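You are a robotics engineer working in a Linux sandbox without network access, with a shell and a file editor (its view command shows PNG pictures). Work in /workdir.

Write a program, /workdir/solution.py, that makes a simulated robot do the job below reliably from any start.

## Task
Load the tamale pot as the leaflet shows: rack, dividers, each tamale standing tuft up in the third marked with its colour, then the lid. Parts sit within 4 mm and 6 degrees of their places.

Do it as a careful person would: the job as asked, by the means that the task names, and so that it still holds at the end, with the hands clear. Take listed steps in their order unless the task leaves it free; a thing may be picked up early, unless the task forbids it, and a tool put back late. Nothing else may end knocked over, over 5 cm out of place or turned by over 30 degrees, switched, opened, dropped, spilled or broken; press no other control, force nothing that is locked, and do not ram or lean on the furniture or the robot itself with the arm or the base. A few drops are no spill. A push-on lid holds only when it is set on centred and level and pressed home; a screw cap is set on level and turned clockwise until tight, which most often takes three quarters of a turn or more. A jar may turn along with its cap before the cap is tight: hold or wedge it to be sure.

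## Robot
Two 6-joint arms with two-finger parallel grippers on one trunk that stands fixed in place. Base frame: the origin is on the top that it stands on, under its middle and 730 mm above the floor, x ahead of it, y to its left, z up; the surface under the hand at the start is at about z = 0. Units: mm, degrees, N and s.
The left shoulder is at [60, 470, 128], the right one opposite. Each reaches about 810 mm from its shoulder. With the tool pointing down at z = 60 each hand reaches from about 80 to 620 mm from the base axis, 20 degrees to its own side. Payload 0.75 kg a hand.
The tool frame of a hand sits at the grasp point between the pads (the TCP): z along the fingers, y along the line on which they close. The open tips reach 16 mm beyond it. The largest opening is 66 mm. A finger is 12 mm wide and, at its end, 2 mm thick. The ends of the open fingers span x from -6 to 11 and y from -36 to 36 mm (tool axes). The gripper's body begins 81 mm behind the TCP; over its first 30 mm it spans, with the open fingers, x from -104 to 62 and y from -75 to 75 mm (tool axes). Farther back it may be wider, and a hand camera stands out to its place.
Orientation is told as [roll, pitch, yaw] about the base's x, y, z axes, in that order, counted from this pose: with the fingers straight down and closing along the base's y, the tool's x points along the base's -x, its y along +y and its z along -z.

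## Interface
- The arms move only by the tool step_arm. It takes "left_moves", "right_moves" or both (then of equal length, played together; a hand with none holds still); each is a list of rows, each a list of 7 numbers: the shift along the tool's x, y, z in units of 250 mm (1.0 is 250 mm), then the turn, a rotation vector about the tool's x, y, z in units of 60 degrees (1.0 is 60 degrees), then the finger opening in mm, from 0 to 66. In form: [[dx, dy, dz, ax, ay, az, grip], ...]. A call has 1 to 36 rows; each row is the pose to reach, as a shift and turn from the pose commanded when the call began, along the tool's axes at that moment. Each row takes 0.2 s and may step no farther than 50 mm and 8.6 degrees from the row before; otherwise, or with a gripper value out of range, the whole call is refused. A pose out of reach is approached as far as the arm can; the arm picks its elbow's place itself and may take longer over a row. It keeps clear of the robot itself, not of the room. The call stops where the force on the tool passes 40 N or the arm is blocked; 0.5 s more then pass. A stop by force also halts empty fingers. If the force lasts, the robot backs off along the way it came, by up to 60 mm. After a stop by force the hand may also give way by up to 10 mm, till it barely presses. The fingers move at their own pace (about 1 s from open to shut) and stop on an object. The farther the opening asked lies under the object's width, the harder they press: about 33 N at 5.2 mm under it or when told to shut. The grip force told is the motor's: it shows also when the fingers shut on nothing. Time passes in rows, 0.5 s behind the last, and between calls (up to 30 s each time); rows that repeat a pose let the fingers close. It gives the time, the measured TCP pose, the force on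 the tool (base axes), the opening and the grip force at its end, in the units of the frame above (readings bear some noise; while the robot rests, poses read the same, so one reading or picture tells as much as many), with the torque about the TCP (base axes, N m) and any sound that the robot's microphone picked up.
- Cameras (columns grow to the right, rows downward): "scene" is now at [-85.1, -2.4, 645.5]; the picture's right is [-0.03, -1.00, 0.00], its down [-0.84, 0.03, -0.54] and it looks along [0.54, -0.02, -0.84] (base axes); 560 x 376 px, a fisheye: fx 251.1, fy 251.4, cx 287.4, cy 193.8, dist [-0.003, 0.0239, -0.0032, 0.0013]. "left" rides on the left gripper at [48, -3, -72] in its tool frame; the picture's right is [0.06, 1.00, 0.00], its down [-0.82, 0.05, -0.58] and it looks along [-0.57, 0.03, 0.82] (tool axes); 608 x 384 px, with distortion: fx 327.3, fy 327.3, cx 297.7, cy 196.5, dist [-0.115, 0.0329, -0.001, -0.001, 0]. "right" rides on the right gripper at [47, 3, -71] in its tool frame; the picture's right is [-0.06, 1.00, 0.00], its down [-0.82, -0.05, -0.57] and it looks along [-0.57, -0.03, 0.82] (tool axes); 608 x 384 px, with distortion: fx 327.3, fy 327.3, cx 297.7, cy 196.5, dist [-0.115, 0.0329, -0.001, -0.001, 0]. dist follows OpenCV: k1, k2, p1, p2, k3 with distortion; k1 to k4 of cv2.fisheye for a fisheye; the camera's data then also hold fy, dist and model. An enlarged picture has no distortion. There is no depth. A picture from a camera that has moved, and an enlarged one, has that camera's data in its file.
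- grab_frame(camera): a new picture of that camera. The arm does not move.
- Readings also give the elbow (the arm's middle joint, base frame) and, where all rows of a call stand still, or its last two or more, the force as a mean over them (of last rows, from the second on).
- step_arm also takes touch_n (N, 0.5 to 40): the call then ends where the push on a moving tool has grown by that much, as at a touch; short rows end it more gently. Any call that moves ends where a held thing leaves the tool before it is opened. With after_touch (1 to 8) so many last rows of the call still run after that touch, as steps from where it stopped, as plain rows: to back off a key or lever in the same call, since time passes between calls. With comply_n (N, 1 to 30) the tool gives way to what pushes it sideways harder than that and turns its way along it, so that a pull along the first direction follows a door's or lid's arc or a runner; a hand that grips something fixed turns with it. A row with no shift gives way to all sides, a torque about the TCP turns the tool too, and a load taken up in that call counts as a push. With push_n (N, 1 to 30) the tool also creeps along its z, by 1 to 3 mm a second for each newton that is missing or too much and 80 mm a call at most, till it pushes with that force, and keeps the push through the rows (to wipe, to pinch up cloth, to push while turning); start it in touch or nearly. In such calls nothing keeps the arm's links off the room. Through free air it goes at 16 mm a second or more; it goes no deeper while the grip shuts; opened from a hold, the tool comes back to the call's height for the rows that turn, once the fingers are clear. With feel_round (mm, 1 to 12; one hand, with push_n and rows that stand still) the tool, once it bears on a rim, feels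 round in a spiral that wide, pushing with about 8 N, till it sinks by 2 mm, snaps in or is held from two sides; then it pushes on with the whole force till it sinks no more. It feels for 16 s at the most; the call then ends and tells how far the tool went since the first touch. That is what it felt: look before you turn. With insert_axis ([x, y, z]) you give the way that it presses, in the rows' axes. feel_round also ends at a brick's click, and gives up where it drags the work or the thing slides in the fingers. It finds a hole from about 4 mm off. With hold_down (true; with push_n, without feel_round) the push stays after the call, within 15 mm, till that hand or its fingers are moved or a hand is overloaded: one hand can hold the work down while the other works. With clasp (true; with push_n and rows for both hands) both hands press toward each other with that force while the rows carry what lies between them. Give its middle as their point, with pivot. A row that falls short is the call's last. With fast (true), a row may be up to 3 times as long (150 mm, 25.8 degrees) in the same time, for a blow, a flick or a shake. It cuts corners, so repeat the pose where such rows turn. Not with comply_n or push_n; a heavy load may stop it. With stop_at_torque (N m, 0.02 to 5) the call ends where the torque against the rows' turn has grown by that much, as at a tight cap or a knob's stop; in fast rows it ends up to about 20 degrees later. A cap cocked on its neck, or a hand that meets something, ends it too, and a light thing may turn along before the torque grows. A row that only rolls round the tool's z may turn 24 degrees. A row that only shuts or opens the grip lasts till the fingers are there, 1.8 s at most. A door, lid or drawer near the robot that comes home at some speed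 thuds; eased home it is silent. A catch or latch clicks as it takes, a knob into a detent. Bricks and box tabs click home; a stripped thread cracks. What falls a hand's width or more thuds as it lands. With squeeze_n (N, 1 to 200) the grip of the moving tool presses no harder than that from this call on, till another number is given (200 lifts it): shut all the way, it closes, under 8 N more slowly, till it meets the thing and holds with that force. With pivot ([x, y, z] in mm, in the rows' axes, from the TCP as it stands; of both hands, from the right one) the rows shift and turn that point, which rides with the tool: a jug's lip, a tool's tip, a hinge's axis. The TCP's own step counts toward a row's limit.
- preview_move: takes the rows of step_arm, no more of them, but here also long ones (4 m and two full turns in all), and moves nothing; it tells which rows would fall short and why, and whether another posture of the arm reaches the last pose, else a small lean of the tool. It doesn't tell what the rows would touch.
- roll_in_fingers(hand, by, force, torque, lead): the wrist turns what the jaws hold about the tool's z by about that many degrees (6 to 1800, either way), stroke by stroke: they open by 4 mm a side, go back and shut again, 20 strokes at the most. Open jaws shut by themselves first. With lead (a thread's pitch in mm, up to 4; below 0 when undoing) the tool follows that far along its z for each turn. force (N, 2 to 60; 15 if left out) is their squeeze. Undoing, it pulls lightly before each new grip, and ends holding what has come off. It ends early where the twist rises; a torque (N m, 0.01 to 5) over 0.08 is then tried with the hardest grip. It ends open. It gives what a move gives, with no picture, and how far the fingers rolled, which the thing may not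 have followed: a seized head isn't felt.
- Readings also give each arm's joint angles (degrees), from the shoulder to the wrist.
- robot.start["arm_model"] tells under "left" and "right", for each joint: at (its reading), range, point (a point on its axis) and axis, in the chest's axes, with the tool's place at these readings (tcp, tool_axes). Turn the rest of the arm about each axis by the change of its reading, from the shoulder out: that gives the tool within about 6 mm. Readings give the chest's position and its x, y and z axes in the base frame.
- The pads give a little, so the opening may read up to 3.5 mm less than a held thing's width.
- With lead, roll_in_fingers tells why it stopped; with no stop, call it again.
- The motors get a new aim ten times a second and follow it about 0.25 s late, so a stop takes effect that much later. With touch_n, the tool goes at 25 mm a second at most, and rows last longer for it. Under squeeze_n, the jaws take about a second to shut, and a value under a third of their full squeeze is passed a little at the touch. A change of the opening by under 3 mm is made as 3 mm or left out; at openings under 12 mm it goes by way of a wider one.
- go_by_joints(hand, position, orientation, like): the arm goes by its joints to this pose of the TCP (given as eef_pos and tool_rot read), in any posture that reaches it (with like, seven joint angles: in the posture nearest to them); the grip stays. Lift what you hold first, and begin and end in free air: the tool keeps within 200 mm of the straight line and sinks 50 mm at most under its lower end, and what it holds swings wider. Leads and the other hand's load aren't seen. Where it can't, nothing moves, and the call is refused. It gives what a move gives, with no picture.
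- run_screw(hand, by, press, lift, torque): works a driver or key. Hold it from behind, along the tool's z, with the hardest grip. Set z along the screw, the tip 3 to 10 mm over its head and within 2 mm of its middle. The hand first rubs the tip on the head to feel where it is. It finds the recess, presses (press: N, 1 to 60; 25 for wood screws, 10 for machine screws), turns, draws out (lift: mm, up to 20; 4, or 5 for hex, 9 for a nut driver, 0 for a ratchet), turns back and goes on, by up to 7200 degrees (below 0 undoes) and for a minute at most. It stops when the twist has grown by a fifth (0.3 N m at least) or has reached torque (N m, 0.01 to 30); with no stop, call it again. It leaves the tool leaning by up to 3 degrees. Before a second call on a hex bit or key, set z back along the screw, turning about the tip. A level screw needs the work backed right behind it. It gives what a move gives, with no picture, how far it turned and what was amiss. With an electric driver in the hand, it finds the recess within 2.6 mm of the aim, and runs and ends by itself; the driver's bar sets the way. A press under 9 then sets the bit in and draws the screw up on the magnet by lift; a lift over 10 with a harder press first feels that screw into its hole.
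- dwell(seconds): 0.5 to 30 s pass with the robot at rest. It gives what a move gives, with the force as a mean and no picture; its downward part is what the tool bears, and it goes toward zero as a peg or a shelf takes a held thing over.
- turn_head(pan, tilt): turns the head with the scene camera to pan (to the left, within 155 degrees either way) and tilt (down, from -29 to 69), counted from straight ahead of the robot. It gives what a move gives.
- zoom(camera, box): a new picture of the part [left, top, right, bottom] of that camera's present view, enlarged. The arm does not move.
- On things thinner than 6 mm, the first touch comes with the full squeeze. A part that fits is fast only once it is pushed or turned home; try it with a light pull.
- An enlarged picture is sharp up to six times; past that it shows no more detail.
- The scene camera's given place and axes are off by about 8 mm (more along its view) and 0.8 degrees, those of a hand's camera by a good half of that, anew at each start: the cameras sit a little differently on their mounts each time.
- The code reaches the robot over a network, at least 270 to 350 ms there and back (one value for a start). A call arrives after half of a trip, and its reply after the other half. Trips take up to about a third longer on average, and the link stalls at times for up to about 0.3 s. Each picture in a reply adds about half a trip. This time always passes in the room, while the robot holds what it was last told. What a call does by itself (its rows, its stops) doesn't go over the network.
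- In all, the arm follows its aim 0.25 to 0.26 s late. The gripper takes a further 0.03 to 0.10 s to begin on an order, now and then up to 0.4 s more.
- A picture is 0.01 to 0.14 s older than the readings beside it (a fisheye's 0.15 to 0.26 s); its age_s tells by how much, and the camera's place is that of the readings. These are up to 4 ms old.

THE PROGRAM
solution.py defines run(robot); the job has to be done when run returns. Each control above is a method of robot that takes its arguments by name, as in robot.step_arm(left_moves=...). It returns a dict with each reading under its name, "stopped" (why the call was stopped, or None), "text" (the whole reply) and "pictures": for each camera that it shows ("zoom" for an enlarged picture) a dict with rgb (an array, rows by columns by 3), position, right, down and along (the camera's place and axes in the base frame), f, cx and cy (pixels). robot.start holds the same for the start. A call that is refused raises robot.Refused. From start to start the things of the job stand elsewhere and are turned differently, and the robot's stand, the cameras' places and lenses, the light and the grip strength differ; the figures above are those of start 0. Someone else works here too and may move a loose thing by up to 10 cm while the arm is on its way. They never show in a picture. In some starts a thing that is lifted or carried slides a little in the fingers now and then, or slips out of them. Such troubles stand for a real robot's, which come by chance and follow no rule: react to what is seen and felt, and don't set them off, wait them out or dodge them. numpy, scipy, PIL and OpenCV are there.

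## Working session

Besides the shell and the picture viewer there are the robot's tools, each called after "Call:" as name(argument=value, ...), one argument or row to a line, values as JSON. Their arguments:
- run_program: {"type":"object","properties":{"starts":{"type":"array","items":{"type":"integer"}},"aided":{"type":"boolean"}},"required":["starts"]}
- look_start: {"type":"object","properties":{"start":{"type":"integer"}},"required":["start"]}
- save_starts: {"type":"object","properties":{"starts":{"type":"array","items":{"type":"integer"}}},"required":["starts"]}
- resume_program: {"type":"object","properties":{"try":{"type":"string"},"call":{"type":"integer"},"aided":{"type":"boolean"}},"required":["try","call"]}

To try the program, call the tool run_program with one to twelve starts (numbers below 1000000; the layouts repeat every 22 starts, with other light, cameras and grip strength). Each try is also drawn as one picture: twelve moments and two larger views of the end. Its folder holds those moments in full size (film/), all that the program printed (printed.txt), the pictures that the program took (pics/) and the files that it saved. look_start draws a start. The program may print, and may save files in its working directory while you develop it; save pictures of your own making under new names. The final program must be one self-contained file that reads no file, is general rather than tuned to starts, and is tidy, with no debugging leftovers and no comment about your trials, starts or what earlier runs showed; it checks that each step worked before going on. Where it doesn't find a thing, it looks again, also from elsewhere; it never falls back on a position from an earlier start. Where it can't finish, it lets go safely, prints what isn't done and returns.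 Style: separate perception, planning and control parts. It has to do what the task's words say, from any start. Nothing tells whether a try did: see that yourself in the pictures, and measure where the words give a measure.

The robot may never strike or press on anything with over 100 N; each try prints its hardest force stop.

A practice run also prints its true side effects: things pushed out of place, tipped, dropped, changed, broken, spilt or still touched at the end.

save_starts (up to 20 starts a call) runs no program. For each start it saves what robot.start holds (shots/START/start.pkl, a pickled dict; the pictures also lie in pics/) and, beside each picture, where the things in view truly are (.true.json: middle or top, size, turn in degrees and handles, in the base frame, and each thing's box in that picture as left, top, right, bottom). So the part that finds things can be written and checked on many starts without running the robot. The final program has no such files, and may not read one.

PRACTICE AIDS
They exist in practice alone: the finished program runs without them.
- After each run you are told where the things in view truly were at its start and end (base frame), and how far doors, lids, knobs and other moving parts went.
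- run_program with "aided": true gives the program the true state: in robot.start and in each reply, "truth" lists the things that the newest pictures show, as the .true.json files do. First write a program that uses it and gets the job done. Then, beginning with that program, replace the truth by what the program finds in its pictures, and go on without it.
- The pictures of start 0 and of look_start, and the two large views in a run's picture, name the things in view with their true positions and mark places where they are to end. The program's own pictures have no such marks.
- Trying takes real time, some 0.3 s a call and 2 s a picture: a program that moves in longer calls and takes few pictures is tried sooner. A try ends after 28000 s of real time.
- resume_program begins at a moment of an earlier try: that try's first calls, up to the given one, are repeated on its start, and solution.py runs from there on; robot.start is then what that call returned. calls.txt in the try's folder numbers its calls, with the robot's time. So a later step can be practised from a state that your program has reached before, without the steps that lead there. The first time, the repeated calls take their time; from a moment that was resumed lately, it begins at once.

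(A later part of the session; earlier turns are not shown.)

```bash
cd /workdir; cat src/90_job.py; cat src/60_ctrl.py
```

```text
# ======================================================================================
# The job: moving the parts
# ======================================================================================

# The stops on a part's way down into its seat: how far it is drawn in from the wall, and its height.
DESCENTS = {"rack": ((0, 125), (0, 107), (0, 93), (0, 76)), "divider": ((3, 124), (3, 104), (0, 90), (0, 74)),
            "tamale": ((0, 122), (0, 66), (0, 14)), "lid": ((0, 14),)}
PRESS = 2.0    # how far below its resting place a part is aimed
# The ways in which a part may have slid or swung between the fingers, in the tool frame.
SWINGS = shift(0, 0, PINCH) @ turn("y", [-12, 12, -24, 24]) @ shift(0, 0, -PINCH)
SLIDES = np.concatenate([shift(grid([0, -9, 9], [0], [0, 9, 18])), SWINGS, shift(0, 0, 9) @ SWINGS])


class Handler:
    """Carries out transfers."""

    def __init__(self, rig, scout):
        self.rig, self.scout, self.world, self.eyes = rig, scout, rig.world, rig.eyes
        self.plan = self.seen_grasp = self.seen_share = None

    def transfer(self, plan):
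        """Move a part. If that fails by anything but a slip, another grasp is preferred next time."""
        self.plan = plan
        try:
            self.move(self.rig.arms[plan.hand], plan)
        except Trouble as trouble:
            if not isinstance(trouble, Slip):
                self.world.failed.append(plan.source @ plan.grasp)
            raise

    def move(self, arm, plan):
        self.rig.park(but=arm)
        arm.opening = plan.opening
        self.rig.travel(arm, backed(plan.source @ plan.grasp, STAND_OFF))
        self.scout.track_pot()
        self.take(arm, plan)
        if plan.shape is BY_THE_TUFT:
            self.pull(arm, plan)
        else:
            arm.straight(raised(arm.pose, float(hover_height(self.world, plan.source))), SLOW)
            if plan.seat:
                self.put_in(arm, plan)
            else:
                self.set_down(arm, plan.target)
        self.release(arm)
        self.check(arm, plan)

    def take(self, arm, plan):
        """Close in on the part under the eye of the hand's camera, and grip it."""
        part, world, start = plan.part, self.world, arm.pose
        spread = IN_SEAT[part.kind] if world.in_pot(part.pose) else AT_REST["lying" if part.lies else part.kind]
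        try:
            for distance in (0.4 * STAND_OFF, 0):
                guesses = [plan.source, *shift(polar(9.0, np.arange(0, 360, 90))) @ plan.source]
                seen = fit_part([self.eyes.from_hand(arm)], part, guesses, spread, 6, world.solids(part))
                if seen is None:
                    raise Trouble(f"the {part.name} is not where it was")
                plan.source = seen
                arm.straight(backed(seen @ plan.grasp, distance), SLOW)
            arm.settle(plan.source @ plan.grasp, 1.8)
            arm.grip(0, squeeze_n=plan.shape.squeeze)
            if arm.is_empty or not -7 < arm.width - plan.shape.width < 5:
                raise Trouble(f"the fingers did not get hold of the {part.name}")
        except Trouble:
            arm.grip(plan.opening)
            arm.straight(start, SLOW)
            raise
        world.loose.remove(part)
        part.trail += (plan.source,)
        arm.part, arm.grasp = part, inv(plan.source) @ arm.pose

    def pull(self, arm, plan):
        tool = shift(place_of(plan.target @ plan.grasp - arm.pose) * [1, 1, 0]) @ arm.pose
        for goal in (raised(arm.pose, 6), raised(tool, 6), tool):
            arm.straight(goal, SLOW, free=False)

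    def check_hold(self, arm):
        if arm.is_empty or arm.width < self.plan.shape.width - 8:
            raise Slip(f"the {arm.part.name} has slipped")

    def measure_load(self, arm):
        """Measure how the part sits in the fingers, and note how the hand's camera alone sees it."""
        self.check_hold(arm)
        part, solids = arm.part, self.world.solids()
        views = [self.eyes.from_hand(arm)]
        if self.world.in_pot(arm.held_pose):
            views.append(self.eyes.without(arm, self.eyes.zoom(apply(arm.held_pose, 20 * UP), 270)))
        for count in range(len(views), 0, -1):
            seen = fit_part(views[:count], part, arm.pose @ SLIDES @ inv(arm.grasp), IN_HAND[part.kind], 7, solids)
            if seen is not None:
                arm.grasp = inv(seen) @ arm.pose
                fit = fitter(part)(views[:1], seen, IN_HAND[part.kind], 7)
                self.seen_grasp, self.seen_share = inv(fit.pose) @ arm.pose, fit.share
                return
        raise Trouble(f"the {part.name} does not sit in the fingers as it should")

    def has_slid(self, arm):
        """Whether the hand's camera sees the part elsewhere in the fingers than when it was measured."""
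        self.check_hold(arm)
        part, view, before = arm.part, self.eyes.from_hand(arm), arm.pose @ inv(self.seen_grasp)
        view.screens = self.world.solids()
        fit, middle = fitter(part)([view], before, IN_HAND[part.kind], 7), apply(before, part.middle)
        across = np.cross(apply(fit.pose, part.middle) - middle, view.towards(middle))
        return norm(across) > 3.5 or fit.share < 0.45 * self.seen_share and part.kind != "divider"

    def target(self, plan):
        """Where the part is to go, with the pot as it stands now."""
        if not plan.seat:
            return plan.target
        place = self.world.pot @ plan.seat.pose
        return min(place @ plan.shape.alike, key=lambda pose: norm(pose[:3, 0] - plan.target[:3, 0]))

    def put_in(self, arm, plan):
        """Bring the part over its seat, measure it there and lower it; where it catches, begin anew."""
        world, part = self.world, plan.part
        hover = float(hover_height(world, plan.target)) + 5
        plan.seat.visits += 1
        for _ in range(6):
            above = raised(self.target(plan), hover)
            self.rig.travel(arm, self.showing(arm, above) @ arm.grasp)
            self.measure_load(arm)
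            if norm(to_step(inv(plan.grasp) @ arm.grasp) * [0.4, 0.4, 0.4, 1, 1, 1]) > 9:
                target = retarget(world, arm.chain, plan, arm.grasp)
                if target is None:
                    raise Trouble(f"the {part.name} has slid too far in the fingers")
                plan.target, plan.grasp = target, arm.grasp
                continue
            if part.kind == "divider":
                self.rig.travel(arm, above @ arm.grasp)
            if self.lower(arm, self.target(plan), DESCENTS[part.kind]):
                return
            arm.straight(raised(arm.pose, place_of(above - arm.held_pose)[2]), SLOW, free=False)
            self.scout.track_pot()
        raise Trouble(f"the {part.name} does not go into its place")

    def showing(self, arm, pose):
        """A pose near the given one in which the scene camera sees a divider's face."""
        if arm.part.kind != "divider" or abs(pose[0, 1]) > 0.5:
            return pose
        middle = shift(place_of(self.world.pot))
        return min(middle @ turn("z", [-60, 60]) @ inv(middle) @ pose,
                   key=lambda turned: np.abs(arm.chain.joints(turned @ arm.grasp)[3:]).sum())

    def lower(self, arm, target, stops):
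        """Lower the part stop by stop. Gives whether it came down without catching or sliding."""
        inwards = unit(place_of(self.world.pot - target) * [1, 1, 0])
        for inset, height in (*stops, (0, -PRESS)):
            goal = shift(inset * inwards + height * UP) @ target
            arm.straight(goal @ arm.grasp, SLOW, free=height > 0)
            lag = place_of(arm.held_pose)[2] - max(place_of(goal)[2], place_of(target)[2])
            if lag > 8 or lag > 4.5 and arm.force[2] > 7:
                return False
            if height > 0:
                arm.settle(goal, 1.5)
                if self.has_slid(arm):
                    return False
        return True

    def release(self, arm):
        """Open the fingers just enough, and back away along them."""
        part = arm.part
        arm.grip(arm.width + SNUG)
        part.pose, arm.part, arm.grasp = arm.held_pose, None, np.eye(4)
        self.world.loose.append(part)
        arm.straight(backed(arm.pose, 0.4 * STAND_OFF), SLOW, free=False)
        arm.opening = max(arm.opening, self.plan.opening)
        arm.straight(backed(arm.pose, 0.6 * STAND_OFF), FAST)

    def check(self, arm, plan):
        """See that the part has stayed where it was put."""
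        world, part, place = self.world, plan.part, self.target(plan)
        spread = IN_SEAT[part.kind] if plan.seat else AT_REST["lying" if part.lies else part.kind]
        guess = place if plan.shape is not BY_THE_TUFT else part.pose
        seen = fit_part([self.eyes.from_hand(arm)], part, [guess], spread, 6, world.solids(part))
        if seen is None:
            raise Trouble(f"the {part.name} is not seen where it was put")
        part.pose = seen
        if plan.seat:
            distance, angle = off_seat(part, place)
            if distance > 7 or angle > 7:
                raise Trouble(f"the {part.name} does not sit right")
            world.loose.remove(part)
            part.pose, plan.seat.part = blend(place, seen, [0.5])[0], part

    def set_down(self, arm, pose):
        """Bring the part over a place of rest and lower it until it bears."""
        self.rig.travel(arm, raised(pose, float(hover_height(self.world, pose))) @ arm.grasp)
        if self.plan.shape is not BY_THE_BODY:
            with contextlib.suppress(Trouble):
                self.measure_load(arm)
        for height in (22, 14, 7, 2, -PRESS):
            if arm.is_empty:
                raise Slip(f"the {arm.part.name} has slipped")
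            arm.straight(raised(pose, height) @ arm.grasp, SLOW, free=False)
            if place_of(arm.held_pose - pose)[2] > height + 5:
                break

    def let_go(self):
        """Empty the hand: what it still holds goes back to where it came from."""
        arm = self.plan and self.rig.arms[self.plan.hand]
        if not arm or not arm.part:
            return
        arm.rest()
        if not arm.is_empty and self.plan.shape is not BY_THE_TUFT:
            self.set_down(arm, self.plan.source)
        if arm.is_empty:
            arm.part, arm.grasp = None, np.eye(4)
            arm.straight(raised(arm.pose, 40), SLOW)
        else:
            self.release(arm)


class Job:
    """Takes the leaflet's steps in their order, and looks anew after each setback."""

    MOST_SETBACKS, MOST_IDLE_ROUNDS, MOST_TRANSFERS = 20, 3, 60

    def __init__(self, robot):
        self.rig = Rig(robot)
        self.world, self.scout = self.rig.world, Scout(self.rig)
        self.handler = Handler(self.rig, self.scout)
        self.transfers = self.idle_rounds = 0

    def begin(self):
        self.rig.park()
        self.scout.locate_pot()
        self.scout.survey(self.scout.calibrate())

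    def resume(self):
        self.handler.let_go()
        self.scout.inspect()
        self.scout.survey()

    def load(self):
        """Fill the open seats. The contents are inspected before the lid goes on, and the lid after."""
        world = self.world
        while world.open_seats and self.transfers < self.MOST_TRANSFERS:
            plan = next_transfer(world, self.rig.chains)
            if plan is None:
                self.idle_rounds += 1
                raise Trouble(f"no {world.open_seats[0].name} is within reach")
            self.transfers, self.idle_rounds = self.transfers + 1, 0
            self.handler.transfer(plan)
            if plan.seat and all(seat.kind == "lid" for seat in world.open_seats):
                self.scout.inspect()

    def run(self):
        for _ in range(self.MOST_SETBACKS):
            try:
                (self.resume if self.world.parts else self.begin)()
                self.load()
                break
            except Trouble as trouble:
                print("Setback:", trouble)
            if self.idle_rounds == self.MOST_IDLE_ROUNDS:
                break
        for step in (self.handler.let_go, self.rig.park):
            with contextlib.suppress(Trouble):
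                step()
        left = [seat.name for seat in self.world.seats if not seat.part] if self.world.seats else ["everything"]
        print("Not done, not in place: " + ", ".join(left) if left else "Done: the pot is loaded and the lid is on.")


def run(robot):
    Job(robot).run()
# ======================================================================================
# Control
# ======================================================================================

FAST, SLOW = 220.0, 70.0    # mm a second


def read_pose(readings, hand):
    angles = Rotation.from_euler("xyz", readings[f"{hand}_tool_rot"], degrees=True)
    return make_pose(angles.as_matrix() @ FINGERS_DOWN, readings[f"{hand}_eef_pos"])


class Arm:
    """Moves one arm along true joint angles, making up for reading errors, sag and friction."""

    # How far each joint's aim has to lead it. The rows: always, for each 300 mm that the elbow
    # stands out from the shoulder, and for each 300 mm that the tool stands out from the wrist.
    SAG = np.array([[0, -0.57, -0.44, 0, -0.03, 0], [0, -0.8, 0, 0, 0, 0], [0, 0, -0.29, 0, -0.22, 0]])
    FRICTION = np.array([[0.17, 0.51, 0.42, 0.19, 0.24, 0.18], [0, 0.48, 0, 0, 0, 0], [0, 0, 0, 0, 0, 0]])

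    def __init__(self, robot, name, calibration):
        self.robot, self.name, self.calibration = robot, name, calibration
        self.read_chain = calibration.chains[name]
        self.note(robot.start)
        self.lose_aim()
        self.opening = self.width
        self.part, self.grasp = None, np.eye(4)

    def note(self, readings):
        self.read = self.read_chain.joints(read_pose(readings, self.name))
        self.width, self.force = readings[f"{self.name}_grip_width"], np.array(readings[f"{self.name}_wrist_force"])

    @property
    def chain(self):
        return self.calibration.true_chain(self.name)

    @property
    def joints(self):
        return self.read + self.chain.offsets

    @property
    def pose(self):
        return self.chain.pose(self.joints)

    @property
    def held_pose(self):
        return self.pose @ inv(self.grasp)

    @property
    def is_empty(self):
        """Whether the fingers have shut on nothing."""
        return self.width < 0.3

    def leads(self, joints, ways):
        """How far the aim has to lead the joints when they turn these ways (-1, 0 or 1)."""
        elbow, wrist, tool = self.read_chain.links(joints)
        out = unit((wrist - self.read_chain.shoulder) * [1, 1, 0]) / 300
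        spans = (elbow - self.read_chain.shoulder, place_of(tool) - wrist)
        levers = np.stack([np.ones(out.shape[:-1]), *((span * out).sum(-1) for span in spans)], -1)
        return levers @ self.SAG + ways * (levers @ self.FRICTION) + self.bias

    def lose_aim(self):
        """Rows count from the robot's own aim. Where that is not known, reckon it from the readings."""
        self.bias = np.zeros(6)
        self.aim = self.read_chain.pose(self.read + self.leads(self.read, 0))

    def anchor(self):
        """Give the robot an aim outright, at the place where the arm is. The tool has to be free."""
        self.lose_aim()
        angles = Rotation.from_matrix(self.aim[:3, :3] @ FINGERS_DOWN).as_euler("xyz", degrees=True)
        with contextlib.suppress(self.robot.Refused):
            self.note(self.robot.go_by_joints(hand=self.name, position=place_of(self.aim).tolist(),
                                              orientation=angles.tolist(), like=np.insert(self.read, 2, 0.0).tolist()))

    def send(self, aims, **options):
        for first in range(0, len(aims), 36):
            some = aims[first:first + 36]
            opening = float(np.clip(self.opening, 0, 66))
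            rows = [[*step, opening] for step in (to_step(inv(self.aim) @ some) / np.repeat([250, 60], 3)).tolist()]
            try:
                readings = self.robot.step_arm(**{f"{self.name}_moves": rows}, **options)
            except self.robot.Refused as refusal:
                raise Trouble(f"the {self.name} arm refused a move: {refusal}") from refusal
            self.note(readings)
            self.aim = some[-1]
            if readings["stopped"] or "out of reach" in readings["text"]:
                self.lose_aim()
                if self.part and "left the tool" in (readings["stopped"] or ""):
                    raise Slip(f"the {self.part.name} has slipped")
                raise Trouble(f"the {self.name} arm did not get through: {readings['stopped'] or 'out of reach'}")

    def follow(self, path, speed, free=True):
        """Pass through a dense list of joint angles, at up to `speed` mm a second, easing in and out.

        A move that is `free` of any touch shows how far the leads are off.
        """
        goals, ways = [self.read], [np.zeros(6)]
        for joints in path - self.chain.offsets:
            moves = np.abs(joints - goals[-1]) > 0.06
            ways.append(np.where(moves, np.sign(joints - goals[-1]), ways[-1]))
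            goals.append(np.where(moves, joints, goals[-1]))
        aims = goals + self.leads(np.array(goals), np.array(ways))
        aims[0] = self.read_chain.joints(self.aim)
        poses = self.read_chain.pose(aims)
        steps = to_step(inv(poses[:-1]) @ poses[1:])
        rows = np.max([norm(steps[:, :3]) / (0.2 * speed), norm(steps[:, 3:]) / 7.5,
                       np.abs(np.diff(aims, axis=0)).max(1) / 9], 0)
        gone = np.concatenate([[0], np.cumsum(rows + 1e-6)])
        count = int(np.ceil(gone[-1] + 1.5)) if gone[-1] > 1 else 1
        pace = np.minimum(np.minimum(np.arange(1, count + 1), np.arange(count, 0, -1)) / 2.2, 1)
        marks = gone[-1] * np.cumsum(pace) / pace.sum()
        self.send(self.read_chain.pose(np.column_stack([np.interp(marks, gone, column) for column in aims.T])))
        if free:
            self.bias += 0.3 * np.clip(goals[-1] - self.read, -0.5, 0.5) * np.abs(ways[-1])

    def straight(self, goal, speed, free=True):
        self.follow(straight_way(self.chain, self.pose, goal)[1:], speed, free)

    def settle(self, goal, within):
        """Bring what the hand holds, or else the tool, to a pose. A degree counts as a millimetre."""
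        for _ in range(4):
            if norm(to_step(inv(goal) @ self.held_pose) * [1, 1, 0.4, 1, 1, 1]) < within:
                break
            self.straight(goal @ self.grasp, SLOW)

    def grip(self, opening, **options):
        self.opening = opening
        self.send(np.array([self.aim] * 2), **options)

    def rest(self):
        """Let the fingers come to a stand."""
        self.note(self.robot.dwell(seconds=2))


class Eyes:
    """Takes pictures and gives them their calibrated poses."""

    def __init__(self, robot, calibration):
        self.robot, self.calibration = robot, calibration
        self.scene = None

    def placed(self, view):
        view.pose = self.calibration.camera_pose(view.camera, view.told)
        return view

    def grab(self, camera):
        return self.placed(View(camera, self.robot.grab_frame(camera=camera)["pictures"][camera]))

    def overview(self, pan, tilt):
        self.robot.turn_head(pan=pan, tilt=tilt)
        self.scene = self.grab("scene")
        return self.scene

    def from_hand(self, arm):
        return self.without(arm, self.grab(arm.name))

    def without(self, arm, view):
        """Leave out of a view what an arm covers."""
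        for finger in finger_edges(arm.width, np.linspace(FINGERTIP, -55, 13)):
            view.hide(apply(arm.pose, finger.reshape(-1, 3)))
        if view.camera == "scene":
            view.paint(view.hidden, apply(arm.pose, GRIPPER_BALLS[:, :3]), GRIPPER_BALLS[:, 3] + 3, 1)
            view.paint(view.hidden, *forearm_balls(arm.chain, arm.joints), 1)
        return view

    def zoom(self, point, span):
        """An enlarged scene picture, about `span` mm wide at a point."""
        scene, point = self.placed(self.scene), np.asarray(point, float)
        half = min(span / 2 * scene.scale(point), scene.size.min() / 2 - 1)
        middle = np.clip(scene.project(point), half, scene.size - half)
        box = np.round([*(middle - half), *(middle + half)]).astype(int).tolist()
        return self.placed(View("scene", self.robot.zoom(camera="scene", box=box)["pictures"]["zoom"]))
```

```bash
cd /workdir; cat src/00_head.py src/40_shapes.py src/70_rig.py src/80_scout.py; cat dev/p1.py dev/p2.py
```

```text
"""Load the tamale pot: rack, three dividers, nine tamales, lid.

The file has five parts: geometry, perception, planning, control and the job.
Lengths are in mm and angles in degrees; a pose is a 4 x 4 matrix in the base frame.
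"""
import contextlib
import copy
import itertools
from dataclasses import dataclass, field, replace
from functools import cached_property, lru_cache, partial

import cv2
import numpy as np
from scipy import ndimage
from scipy.optimize import least_squares
from scipy.spatial.transform import Rotation

# Sizes of the parts. A part's frame stands on its underside, with z up. The x axis of the pot
# points away from the pink mark, at a rail; that of the rack points at a notch.
HANDS = {"left": 1, "right": -1}
COLOURS = ("pink", "red", "green")
THIRDS = (0.0, 120.0, 240.0)
BOARD_SIZE, BOARD_TOP = (360.0, 780.0), 9.0
POT_INNER, POT_OUTER, POT_HEIGHT, POT_FLOOR, RAIL_HEIGHT = 90.0, 94.0, 142.0, 2.5, 110.5
MARK_INSIDE, MARK_OUTSIDE = (89.55, 25.9, 115.2, 138.8), (92.35, 14.0, 104.8, 133.0)    # radius, half angle, from, to
MARK_LEVEL = 127.0
RACK_RADIUS, RACK_DECK, RACK_HEIGHT, HUB_RADIUS = 88.0, 26.0, 108.0, 16.0
HOLE_RINGS, HOLE_SPAN, HOLE_LEVEL = ((30.0, 2), (46.0, 4), (61.0, 5), (76.0, 6)), 104.0, 24.8
DIVIDER_LENGTH, DIVIDER_HEIGHT, DIVIDER_THICKNESS = 83.0, 98.0, 2.0
TAMALE_PROFILE = np.array([(0, 15.9), (3, 17.8), (8, 19.1), (35, 19.6), (48, 19.4), (58, 17.6), (66, 15.6),
                           (71, 13.2), (76, 9.1), (82, 8.7), (100, 11.7)])    # height, radius
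TAMALE_BANDS = ((35.6, 41.1, 20.4), (75.9, 81.9, 8.9))                        # from, to, radius
TAMALE_HEIGHT, TAMALE_RADIUS, TUFT_TOP = 100.0, 19.5, (10.8, 100.3)
LID_RADIUS, LID_HEIGHT, KNOB_RADIUS, KNOB_LOW = 95.0, 43.0, 15.0, 29.0
LID_RIM, KNOB_TOP, KNOB_FOOT = (94.8, 8.0), (13.3, 42.5), (15.0, 29.0)    # radius, height
STAND_HEIGHT, LID_SKIRT = 18.0, 7.0
DIVIDER_SEAT, TAMALE_SEATS = 47.0, ((65.8, -36.4), (65.8, 36.4), (40.4, 0.0))    # radius, angle from the mark
FINGERTIP, PINCH = 17.0, 10.0    # how far beyond the TCP the fingers end, and where they pinch
TABLE = ((-130.0, 680.0), (-620.0, 620.0))    # the range of x and of y in which parts are sought


class Trouble(Exception):
    """A step did not work out."""


class Slip(Trouble):
    """A part has left the fingers."""


# ======================================================================================
# Planning: the shapes of the station, the parts and the arms
# ======================================================================================

def balls(middles, radius):
    return np.column_stack([middles, np.broadcast_to(radius, len(middles))])


def finger_edges(opening, depths):
    """Points on the long edges of both fingers in the tool frame, as [finger, edge, depth]."""
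    half = np.interp(depths, [-62, -50, FINGERTIP], [20, 28, 5.75])
    middle = np.interp(depths, [-50, FINGERTIP], [0, 1.75])
    thickness = np.clip(1.5 + 0.43 * (15 - depths), 1.5, 29)
    return np.array([[np.column_stack([middle + edge * half, side * (opening / 2 + face * thickness), depths])
                      for edge, face in itertools.product((-1, 1), (0, 1))] for side in (-1, 1)])


def finger_balls(opening):
    edges = finger_edges(opening, np.r_[FINGERTIP:-28:-3.0, -31:-76:-8.0])
    return balls(np.concatenate([edges[:, 1::2].reshape(-1, 3), edges[:, ::2, ::2].reshape(-1, 3)]), 0)


GRIPPER_BALLS = np.concatenate([
    balls(grid([-8, 8], np.linspace(-63, 63, 9), [-88]), 15),          # the rail of the fingers
    balls([(49, 0, -84), (34, 0, -100)], 14),                          # the camera
    balls(grid([-98, -75], [-9, 9], [-122, -112]), 22),                # the bracket opposite
    balls([(-45, 0, -115), (-12, 0, -122)], (22, 32)),
    balls(grid([0], [0], [-150, -175, -200]), 38)])                    # the wrist


def keep_outs(chain):
    """The room round an arm's foot and round the camera's pole into which the robot lets no hand go."""
    return [Solid(shift(chain.read_shoulder * [1, 1, 0]), 0, 96, outer=117),
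            Solid(np.eye(4), 0, 58, outer=60), Solid(np.eye(4), 0, 700, outer=52)]


def forearm_balls(chain, joints):
    elbow, wrist, _ = chain.links(joints)
    return wrist[..., None, :] + np.linspace(0, 0.8, 6)[:, None] * (elbow - wrist)[..., None, :], np.full(6, 36.0)


def arm_clearance(solids, chain, joints, opening, load=None):
    """How far the forearm, the gripper and the spheres of a load in the tool frame stay from the solids."""
    tool, as_read, hand = chain.pose(joints), chain.as_read(joints), [GRIPPER_BALLS, finger_balls(opening)]
    checks = [(solids, tool, group) for group in hand + [load] * (load is not None)]
    checks += [(keep_outs(chain), as_read, group) for group in hand]
    gaps = [clearance(others, apply(poses, group[:, :3]), group[:, 3]) for others, poses, group in checks]
    return np.min([*gaps, clearance(solids, *forearm_balls(chain, joints))], 0)


def fixed_solids(shoulders):
    """The table, the work place to its left, the chair to its right, the camera's pole and the feet of the arms."""
    solids = [Solid(np.eye(4), -100, 0, (2000, 2000)),
              Solid(shift(300, 1060, 0), 0, 280, (500, 400)), Solid(shift(780, -880, 0), 0, 280, (300, 300)),
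              Solid(np.eye(4), 0, 25, outer=50), Solid(np.eye(4), 0, 700, outer=35)]
    for x, y, _ in shoulders:
        solids += [Solid(shift(x, y, 0), 0, high, outer=radius) for high, radius in ((10, 105), (50, 76), (170, 58))]
        solids.append(Solid(shift(x - 130, y, 0), 0, 75, (80, 50)))
    return solids


def station_solids(board, pot):
    """The board, the leaflet that leans behind it, and the pot with its handles and rails."""
    leaflet = board @ shift(BOARD_SIZE[0] / 2 + 3, 0, -BOARD_TOP) @ turn("y", 19) @ shift(60, 0, 0)
    return [Solid(board, -BOARD_TOP, 0, tuple(np.array(BOARD_SIZE) / 2)), Solid(leaflet, 0, 290, (60, 220)),
            Solid(pot, 0, POT_HEIGHT, outer=POT_OUTER, inner=POT_INNER), Solid(pot, 0, POT_FLOOR, outer=POT_OUTER),
            *(Solid(pot @ shift(0, side * 107, 0), 95, 125, (32, 15)) for side in (-1, 1)),
            *(Solid(pot @ upright(polar(87.0, third), third), 0, RAIL_HEIGHT, (3, 5)) for third in THIRDS)]


def stand_solid(pose):
    """The stand of a divider."""
    return Solid(pose, 0, STAND_HEIGHT, (37, 12))


def holds(places, headings, leans):
    """Tool poses whose fingertips pinch at the given places of a part."""
    heading, lean = grid(headings, leans).T
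    return (shift(places)[:, None] @ pointing(heading, lean) @ shift(-1, 0, -PINCH)).reshape(-1, 4, 4)


def disc_balls(radius, low, high):
    half = (high - low) / 2
    return balls(polar(*grid([radius - half, radius / 2], np.arange(0, 360, 10), [low + half]).T), half)


LEVEL = 0.12


@dataclass
class Shape:
    """What planning knows of a kind of part, in the part's own frame."""
    solids: list        # each as the arguments of a Solid after its pose
    balls: np.ndarray
    alike: np.ndarray   # turns that leave the part looking the same
    grasps: np.ndarray
    width: float        # where it is grasped
    squeeze: float
    slope: float = LEVEL    # how much more than needed the line between the fingers may slope


ANY_TURN = turn("z", np.arange(0, 360, 10))
# Under its top edge a divider counts as thicker, so that a finger which crosses it shows as a collision.
DIVIDER_SOLIDS = [(0, DIVIDER_HEIGHT - 3, (DIVIDER_LENGTH / 2, 3.5)),
                  (0, DIVIDER_HEIGHT, (DIVIDER_LENGTH / 2, DIVIDER_THICKNESS / 2))]
TAMALE_SOLIDS = [(0, 62, None, TAMALE_RADIUS), (62, 72, None, 16), (72, TAMALE_HEIGHT, None, 11.7)]
TAMALE_BALLS = np.concatenate([balls(grid([0], [0], [20, 35, 50, 64, 88]), (19.5, 19.5, 19.5, 16, 12)),
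                               balls(polar(12.0, np.arange(0, 360, 45), 5), 5)])
SHAPES = {
    "rack": Shape([(0, RACK_DECK - 2, None, RACK_RADIUS), (0, RACK_HEIGHT, None, HUB_RADIUS)],
                  disc_balls(RACK_RADIUS, 0, RACK_DECK), turn("z", THIRDS),
                  holds([(0, 0, RACK_HEIGHT - 14)], np.arange(0, 120, 10), np.arange(5, 36, 5)), 2 * HUB_RADIUS, 30),
    "divider": Shape(DIVIDER_SOLIDS,
                     balls(grid(np.linspace(-0.5, 0.5, 7) * DIVIDER_LENGTH, [0], np.linspace(0, DIVIDER_HEIGHT, 8)), 1),
                     turn("z", [0, 180]),
                     holds(grid([-12, 0, 12], [0], [DIVIDER_HEIGHT - 14]), [0], np.arange(-40, 41, 5)),
                     DIVIDER_THICKNESS, 30),
    "tamale": Shape(TAMALE_SOLIDS, TAMALE_BALLS, ANY_TURN, holds([(0, 0, 90)], [0], np.arange(-10, 36, 5)), 21, 6),
    "lid": Shape([(0, 14, None, LID_RADIUS), (0, 22, None, 50), (0, LID_HEIGHT, None, KNOB_RADIUS)],
                 disc_balls(LID_RADIUS, 0, 16), ANY_TURN,
                 holds([(0, 0, KNOB_LOW + 5)], [0], np.arange(0, 36, 5)), 2 * KNOB_RADIUS, 30)}
# A lying tamale is lifted by its body, or pulled along by its tuft.
BY_THE_BODY = replace(SHAPES["tamale"], width=2 * TAMALE_RADIUS, slope=0.4,
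                      grasps=holds([(0, 0, 44)], [0], np.r_[-125:-39:5, 40:126:5]) @ shift(0, 0, 3))
BY_THE_TUFT = replace(SHAPES["tamale"], slope=0.8,
                      grasps=holds(grid([0], [0], [90, 94]), [0], np.r_[-130:-49:10, 50:131:10]))


@dataclass(eq=False)
class Part:
    kind: str
    pose: np.ndarray
    colour: str = None
    trail: tuple = ()    # the poses from which it has been taken

    @property
    def name(self):
        return f"{self.colour} {self.kind}" if self.colour else self.kind

    @property
    def lies(self):
        return self.kind == "tamale" and tilt_of(self.pose) > 45

    @property
    def shape(self):
        return BY_THE_BODY if self.lies else SHAPES[self.kind]

    @property
    def middle(self):
        return self.shape.solids[-1][1] / 2 * UP

    @property
    def solids(self):
        return [Solid(self.pose, *size) for size in self.shape.solids]


@dataclass(eq=False)
class Seat:
    """A place in the pot's frame, what belongs there, and the part that is there."""
    kind: str
    pose: np.ndarray
    colour: str = None
    after: tuple = ()    # the seats to be filled before this one
    part: Part = None
    visits: int = 0

    name = Part.name


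def leaflet_seats(thirds):
    """The places of the leaflet's steps. In each third the tamale next to the hub comes last."""
    deck = POT_FLOOR + RACK_DECK
    seats = [Seat("rack", shift(0, 0, POT_FLOOR))]
    seats += [Seat("divider", upright(polar(DIVIDER_SEAT, third, deck), third), after=tuple(seats)) for third in THIRDS]
    frame = tuple(seats)
    for colour in COLOURS:
        *outer, inner = (shift(polar(radius, thirds[colour] + angle, deck)) for radius, angle in TAMALE_SEATS)
        seats += [Seat("tamale", pose, colour, frame) for pose in outer]
        seats.append(Seat("tamale", inner, colour, frame + tuple(seats[-2:])))
    return seats + [Seat("lid", shift(0, 0, POT_HEIGHT - LID_SKIRT), after=tuple(seats))]


def off_seat(part, place):
    """How many millimetres and degrees a part is off its place."""
    error, period = inv(place) @ part.pose, 360 / len(part.shape.alike)
    twist = 0 if part.shape.alike is ANY_TURN else abs(wrap(yaw_of(error), period))
    return norm(apply(error, part.middle) - part.middle), max(tilt_of(error), twist)


@dataclass
class World:
    """All that is known of the work place."""
    fixed: list
    pot: np.ndarray = None
    thirds: dict = None
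    board: np.ndarray = None
    stands: list = field(default_factory=list)
    loose: list = field(default_factory=list)
    seats: list = field(default_factory=list)
    failed: list = field(default_factory=list)    # tool poses of grasps that came to nothing

    @property
    def parts(self):
        return self.loose + [seat.part for seat in self.seats if seat.part]

    @property
    def tamales(self):
        return [part for part in self.parts if part.kind == "tamale"]

    @property
    def open_seats(self):
        return [seat for seat in self.seats if not seat.part and all(other.part for other in seat.after)]

    def solids(self, without=None):
        station = [] if self.board is None else station_solids(self.board, self.pot)
        return (self.fixed + station + list(map(stand_solid, self.stands))
                + [solid for part in self.parts if part is not without for solid in part.solids])

    def in_pot(self, pose):
        return norm(place_of(inv(self.pot) @ pose)[..., :2]) < POT_OUTER

    def missing(self, name):
        """How many parts of a name are neither in their seats nor known to be elsewhere."""
        return sum(seat.name == name for seat in self.seats) - sum(part.name == name for part in self.parts)

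    def move_pot(self, pose):
        for part in self.parts:
            if self.in_pot(part.pose):
                part.pose = pose @ inv(self.pot) @ part.pose
        self.pot = pose
class Rig:
    """The arms and the eyes, and what is known of the work place."""

    def __init__(self, robot):
        start = robot.start
        chains = {hand: Chain(start["arm_model"][hand], np.array(start["chest position"])) for hand in HANDS}
        mounts = {hand: inv(read_pose(start, hand)) @ told_pose(start["pictures"][hand]) for hand in HANDS}
        self.calibration = Calibration(chains, mounts)
        self.arms = {hand: Arm(robot, hand, self.calibration) for hand in HANDS}
        self.eyes = Eyes(robot, self.calibration)
        self.world = World(fixed_solids([chain.shoulder for chain in chains.values()]))

    @property
    def chains(self):
        return {hand: arm.chain for hand, arm in self.arms.items()}

    def way(self, arm, goal):
        finder = Pathfinder(self.world.solids(), arm.chain, max(arm.width, arm.opening), arm.part, arm.grasp)
        return finder.way(arm.joints, goal)

    def travel(self, arm, goal):
        arm.anchor()
        legs = self.way(arm, goal)
        if legs is None:
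            raise Trouble(f"the {arm.name} arm finds no free way")
        for leg in legs:
            arm.follow(leg[1:], FAST)

    def park(self, but=None):
        """Bring the hands high to the sides, out of each other's way and out of the picture."""
        for hand, arm in self.arms.items():
            goal = shift(300, HANDS[hand] * 560, 340) @ pointing(HANDS[hand] * 20, 10)
            if arm is not but and norm(place_of(arm.pose - goal)) > 60:
                self.travel(arm, goal)

    def look(self, arm, point, heading, lean, spin, distance):
        """A picture of a point from a hand that stays above all things, or None where it cannot get."""
        side = HANDS[arm.name]
        tool = pointing(-side * heading, lean, -side * spin)
        goal = shift(point - apply(tool @ self.calibration.mount(arm.name), np.array([0, -0.3, 1]) * distance)) @ tool
        goal[2, 3] = max(goal[2, 3], 225)
        if arm.chain.slack(arm.chain.joints(goal)) < 0 or self.way(arm, goal) is None:
            return None
        self.park(but=arm)
        self.travel(arm, goal)
        return self.eyes.from_hand(arm)
< truncated lines 326-358 >
...  for pan, tilt in ((0, 64), (0, 55), (25, 60), (-25, 60)):
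            wide = self.eyes.overview(pan, tilt)
            pot, world.thirds = find_pot(wide, (330, 0), 250, np.arange(0, 360, 10), orders)
            if pot is not None:
                view = self.eyes.zoom(apply(pot, MARK_LEVEL * UP), 270)
                fit = self.sight_pot(view, pot, 30)
                if fit:
                    break
        else:
            raise Trouble("the pot is not to be seen")
        self.calibration.first_pot = upright([*place_of(fit.pose)[:2], BOARD_TOP], yaw_of(fit.pose))
        self.calibration.add(view, fit)
        world.pot = self.calibration.pot
        world.board = find_board(self.eyes.placed(wide), world.pot)
        world.seats = leaflet_seats(world.thirds)

    def sight_pot(self, view, guess, radius):
        """The pot's fit in a view whose own pose is in doubt, or None."""
        thirds = self.world.thirds
        if radius:
            guess = find_pot(view, place_of(guess), radius, yaw_of(guess) + np.arange(-12, 13, 3), [thirds])[0]
        fit = None if guess is None else fit_pot([view], guess, thirds, [20, 20, 20, 5, 5, 5], 8 if radius else 5)
        return fit if fit and fit.support > 30 else None

    def calibrate(self):
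        """Look at the pot's marks with each hand from several postures. Gives the views."""
        views = []
        for arm in self.rig.arms.values():
            seen = 0
            for look in MARK_LOOKS:
                view = self.rig.look(arm, apply(self.world.pot, MARK_LEVEL * UP), *look)
                fit = view and self.sight_pot(view, self.calibration.pot, 0 if seen else 60)
                if fit:
                    seen += 1
                    self.calibration.add(view, fit)
                    views.append(view)
            if seen < 4:
                raise Trouble(f"the {arm.name} hand does not see the pot's marks")
        self.world.pot = self.calibration.pot
        return views

    def track_pot(self, search=False):
        """Follow the pot if it has shifted, or with `search` if it stands elsewhere. Gives the view used."""
        world = self.world
        guess = world.pot
        if search:
            wide = self.eyes.zoom(apply(guess, MARK_LEVEL * UP), 460)
            found = find_pot(wide, place_of(guess), 130, yaw_of(guess) + np.arange(-45, 46, 3), [world.thirds])[0]
            guess = guess if found is None else found
        view = self.eyes.zoom(apply(guess, MARK_LEVEL * UP), 270)
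        view.screens = [solid for part in world.parts if part.kind == "lid" for solid in part.solids]
        fit = fit_pot([view], guess, world.thirds, [3, 3, 0.05, 0.01, 0.01, 2], 5)
        if fit.support > 25:
            world.move_pot(fit.pose)
        elif not search:
            return self.track_pot(search=True)
        return view

    # ---- outside the pot

    def survey(self, hand_views=()):
        """Find the parts that are not in the pot: from the head, and those that are hidden from the hands."""
        world = self.world
        self.rig.park()
        world.board = find_board(self.eyes.placed(self.eyes.scene), self.calibration.pot)
        world.loose = [part for part in world.loose if world.in_pot(part.pose)]
        tiles = [self.eyes.zoom(middle, 380) for middle in TILES]
        self.find_metal_parts(list(zip(tiles, TILES)))
        self.find_tamales(tiles)
        self.find_tamales(tiles + [self.eyes.placed(view) for view in hand_views])
        for point in (*(place_of(world.pot) + BEHIND_POT), *CORNERS):
            if not any(world.missing(seat.name) for seat in world.seats):
                break
            arm = self.rig.arms["left" if point[1] > 0 else "right"]
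            heading = abs(bearing(point - arm.chain.shoulder))
            looks = [self.rig.look(arm, point, heading + swing, 25, spin, 260) for swing, spin in ((-10, 0), (15, 50))]
            views = list(filter(None, looks))
            self.find_metal_parts([(view, point) for view in views])
            self.find_tamales(tiles + views)

    def confirm(self, kind, guess, view, spread, screens=()):
        """Note a likely part if an enlarged picture bears it out, or else the hand's picture that showed it."""
        part = Part(kind, guess)
        for witness in [self.eyes.zoom(apply(guess, part.middle), 250)] + [view] * (view.camera != "scene"):
            part.pose = fit_part([witness], part, [guess], spread, 5, self.world.solids() + list(screens))
            if part.pose is not None and not self.world.in_pot(part.pose):
                self.world.loose.append(part)
                return True
        return False

    def find_metal_parts(self, sights):
        """Add the rack, the lid and the dividers if they are missing. Each sight is a view and its middle."""
        world = self.world

        def likely(kind, search, least):
            found = [(score, (pose, view)) for view, middle in sights * bool(world.missing(kind))
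                     for score, pose in search(view, shift(*middle[:2], BOARD_TOP))]
            return itertools.takewhile(lambda _: world.missing(kind), ranked(found, least))

        yaws = np.arange(0, 120, 4)
        for pose, view in likely("rack", lambda view, near: [find_rack(view, raised(near, -3), 170, yaws)], 0.05):
            self.confirm("rack", pose, view, [6, 6, 5, 5, 5, 3])
        for pose, view in likely("lid", lambda view, near: [find_lid(view, near, 170)], 0.6):
            self.confirm("lid", pose, view, [8, 8, 3, 3, 3, 0.1])
        for pose, view in likely("divider", lambda view, near: find_dividers(view, world.board, near, 145), 0.5):
            new = all(norm(place_of(pose - part.pose)) > 40 for part in world.loose) and not world.in_pot(pose)
            if new and self.confirm("divider", pose, view, [4, 4, 0.3, 2, 0.3, 1], [stand_solid(pose)]):
                world.stands = [stand for stand in world.stands if norm(place_of(stand - pose)) > 30]
                world.stands.append(world.loose[-1].pose)

    def find_tamales(self, views):
        """Add the missing tamales that the views show. Where two colours claim one, the likelier has it."""
        world, found = self.world, []
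        for colour in COLOURS:
            wanted = world.missing(f"{colour} tamale")
            if wanted:
                poses = likely_rests(views, colour, world.pot, world.board)
                for other in world.tamales:
                    poses = poses[apart(poses, other.pose)]
                known = [other.pose for other in world.tamales if other.colour == colour]
                found += [(merit, Part("tamale", pose, colour))
                          for merit, pose in best_tamales(views, colour, poses, world.pot, known, wanted)]
        for part in ranked(found, 0):
            if all(apart(part.pose, other.pose) for other in world.tamales):
                world.loose.append(part)

    # ---- inside the pot

    def inspect(self):
        """See what is in the pot and whether it sits right. What does not is counted as loose."""
        world = self.world
        self.rig.park()
        world.loose = [part for part in world.loose if not world.in_pot(part.pose)]
        doubtful = [seat for seat in world.open_seats if seat.visits and world.missing(seat.name)]
        due = [seat for seat in world.seats if seat.part or seat in doubtful]
        scene = self.track_pot(search=True)
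        if not due or due[-1].kind == "lid" and self.examine(due.pop(), [scene]):
            return
        looks = [self.rig.look(self.rig.arms["right"], apply(world.pot, 110 * UP), *look) for look in INSIDE_LOOKS]
        for seat in due[len(due) > 1:]:
            self.examine(seat, [scene, *filter(None, looks)])

    def examine(self, seat, views):
        """Note whether a part is in its seat or askew near it. Gives whether it was seen at all."""
        world, place = self.world, self.world.pot @ seat.pose
        part, seat.part = Part(seat.kind, place, seat.colour), None
        part.pose = fit_part(views, part, near_seat(views[0], seat.kind, place), IN_SEAT[seat.kind], 6, world.solids())
        if part.pose is None:
            return False
        distance, angle = off_seat(part, place)
        if distance < (SEATED[seat.kind] if seat.visits < 4 else 6) and angle < 6:
            seat.part = part
        else:
            world.loose.append(part)
        return True


from lg import *
import json
class Old(Chain): pass
C=cals(); cal=C[RUNS[1]]
chains={}
for h,c in cal.chains.items(): c.read_shoulder=c.shoulder; c.offsets=np.zeros(6); chains[h]=c
def truth_of(n):
    T=[]
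    for f in glob.glob(f'/workdir/shots/{n}/pics/*.true.json'):
        d=json.load(open(f)); d=d if isinstance(d,list) else d.get('things',d)
        for t in d:
            if not any(u['name']==t['name'] and norm(np.array(u['centre'])-t['centre'])<10 for u in T): T.append(t)
    return T
def world_of(T):
    w=World(fixed_solids([c.shoulder for c in chains.values()]),POT_TRUE,dict(pink=180,red=60,green=-60),upright([337,-2,9]))
    w.seats=leaflet_seats(w.thirds)
    for t in T:
        c=np.array(t['centre'],float)
        if 'rack' in t['name']: w.loose.append(Part('rack',upright(c-[0,0,54],t['yaw']+90)))
        elif 'lid' in t['name']: w.loose.append(Part('lid',upright(c-[0,0,21.5])))
        elif 'divider' in t['name']: w.loose.append(Part('divider',upright(c-[0,0,49]))); w.stands.append(w.loose[-1].pose)
        elif t['name'].endswith('tamale'): w.loose.append(Part('tamale',tamale_truth(t),t['name'].split()[0]))
    for c in COLOURS:
        if w.missing(c+' tamale'): w.loose.append(Part('tamale',shift(470,0,9),c))
    return w
def plan_way(s,ch,q,goal,op,p=None,g=None): return Pathfinder(s,ch,op,p,g).way(q,goal)
PARK={h:shift(300,sg*560,340)@pointing(sg*20,10) for h,sg in (('left',1),('right',-1))}
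def sim(n,verbose=True,noisy=False):
    rng=np.random.default_rng(n); CH={h:c.corrected(rng.normal(0,1,6)*[.7,.5,.5,2.5,2,2.5],rng.normal(0,1,3)*[3,3,1]) if noisy else c for h,c in chains.items()}
    w=world_of(truth_of(n%22)); rng.shuffle(w.loose); q={h:CH[h].joints(PARK[h]) for h in CH}; t00=time.time(); worst=0; moves=0
    while w.open_seats and moves<30:
        t0=time.time(); pl=next_transfer(w,CH); moves+=1
        if not pl: print(n,'NO PLAN',[(p.name,place_of(p.pose)) for p in w.loose]); break
        p=pl.part; ch=CH[pl.hand]; t1=time.time()
        a=pl.source@pl.grasp; b=pl.target@pl.grasp; sh=pl.shape; pull=sh is BY_THE_TUFT
        w1=plan_way(w.solids(),ch,q[pl.hand],backed(a,STAND_OFF),pl.opening)
        load=balls(apply(inv(pl.grasp),sh.balls[:,:3]),sh.balls[:,3])
        w2=[] if pull else plan_way(w.solids(p),ch,ch.joints(raised(a,35)),raised(b,hover_height(w,pl.target)),sh.width,p,pl.grasp)
        ga=arm_clearance(w.solids(),ch,ch.joints(a)[None],pl.opening)[0]; gb=arm_clearance(w.solids(p),ch,ch.joints(b)[None],sh.width+SNUG)[0]
        def ws(x): return 'NOWAY' if x is None else '/'.join(str(len(l)) for l in x)
        worst=max(worst,pl.cost)
        if verbose or w1 is None or w2 is None or pl.cost>10 or pull or (not pl.seat and (tilt_of(pl.target)>45 or not p.lies)): print(n,'%-12s %-5s %s cost %.1f lean %3.0f roll %.0f op %d'%(p.name,pl.hand,'PULL' if pull else 'seat' if pl.seat else 'lay' if tilt_of(pl.target)>45 else 'stand',pl.cost,180-tilt_of(pl.grasp),np.degrees(np.arcsin(abs(a[2,1]))),pl.opening),np.round(place_of(pl.source)),'%.1f'%ga,'->',np.round(place_of(pl.target)),'%.1f'%gb,ws(w1),ws(w2),'%.1f %.1f'%(t1-t0,time.time()-t1))
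        p.trail+=(p.pose,); p.pose=pl.target@(np.eye(4) if not noisy or pl.seat else shift(*rng.normal(0,2,2),0) if tilt_of(pl.target)<45 else np.eye(4)); q[pl.hand]=ch.joints(backed(b,STAND_OFF))
        if pl.seat: w.loose.remove(p); pl.seat.part=p
    print(n,'done %d moves %.0fs worst %.1f failed %d'%(moves,time.time()-t00,worst,len(w.failed)),flush=True)
if __name__=='__main__':
    for n in sys.argv[2:]: sim(int(n),sys.argv[1]=='v',int(n)>=22)
from p1 import *
import pickle
CALS=pickle.load(open('/tmp/cals_.pkl','rb'))
def random_world(rng,sh):
    w=world_of(truth_of(int(rng.integers(22)))); w.fixed=fixed_solids(sh)
    w.loose=[p for p in w.loose if p.kind!='tamale']; P=[]
    while len(P)<9:
        p=rng.uniform([-10,-415],[520,115])
        if rng.random()<0.10: p[0]=157+rng.uniform(-10,10)
        if norm(p-(332,-2))<138 or norm(p)<93 or norm(p-(60,-470))<160 or any(norm(p-q)<66 for q in P): continue
        if 370<p[0]<530 and -360<p[1]<-120: continue
        if p[0]<30 and p[1]>-130 or p[0]>490 and p[1]>-300: continue
        e=beyond_board(w.board,np.array([[*p,0]]))[0]
        if -4<e<18:
            d=np.array([-1,0.]) if p[0]<180 else np.array([1,0.]) if p[0]>505 else np.array([0,-1.])
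            foot=p+d*(rng.uniform(22,36)-e); yaw=bearing(d)+rng.normal(0,2)
            pose=upright([*foot,19.5],yaw)@turn('y',90)
        else: pose=shift(*p,9*(e<0))
        t=Part('tamale',pose,COLOURS[len(P)//3])
        if any(norm(apply(pose,h*UP)[:2]-apply(o.pose,k*UP)[:2])<41 for o in w.tamales for h in (10,50,90) for k in (10,50,90)): continue
        if norm(apply(pose,100*UP)[:2])<33: continue
        P.append(p); w.loose.append(t)
    return w
def sim2(n,verbose=False):
    rng=np.random.default_rng(n); name,CH,pot,sh=CALS[n%len(CALS)]
    w=random_world(rng,sh); rng.shuffle(w.loose); q={h:CH[h].joints(PARK[h]) for h in CH}; t00=time.time(); worst=0; moves=0; slow=0
    while w.open_seats and moves<30:
        t0=time.time(); pl=next_transfer(w,CH); moves+=1; slow=max(slow,time.time()-t0)
        if not pl: print(n,'NO PLAN',[(p.name,p.lies,apply(p.pose,p.middle).round()) for p in w.loose if p.kind!='lid']); break
        p=pl.part; ch=CH[pl.hand]
        a=pl.source@pl.grasp; b=pl.target@pl.grasp; s=pl.shape; pull=s is BY_THE_TUFT
        w1=plan_way(w.solids(),ch,q[pl.hand],backed(a,STAND_OFF),pl.opening)
        ga=arm_clearance(w.solids(),ch,ch.joints(a)[None],pl.opening)[0]
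        worst=max(worst,pl.cost)
        if verbose or w1 is None or pl.cost>12 or pull or (not pl.seat and (tilt_of(pl.target)>45 or not p.lies)):
            print(n,'%-12s %-5s %s cost %.1f lean %3.0f roll %.0f op %d'%(p.name,pl.hand,'PULL' if pull else 'seat' if pl.seat else 'lay' if tilt_of(pl.target)>45 else 'stand',pl.cost,180-tilt_of(pl.grasp),np.degrees(np.arcsin(abs(a[2,1]))),pl.opening),'L' if p.lies else 'S',np.round(apply(pl.source,p.middle)),'%.1f'%ga,'->',np.round(apply(pl.target,p.middle)),'NOWAY' if w1 is None else '')
        p.trail+=(p.pose,); p.pose=pl.target; q[pl.hand]=ch.joints(backed(b,STAND_OFF))
        if pl.seat: w.loose.remove(p); pl.seat.part=p
    print(n,'done %d moves %.0fs slowest %.0f worst %.1f failed %d lying %d'%(moves,time.time()-t00,slow,worst,len(w.failed),sum(any(tilt_of(t)>45 for t in p.trail) for p in w.tamales)),flush=True)
if __name__=='__main__':
    for n in range(int(sys.argv[2]),int(sys.argv[3])): sim2(n,sys.argv[1]=='v')
```

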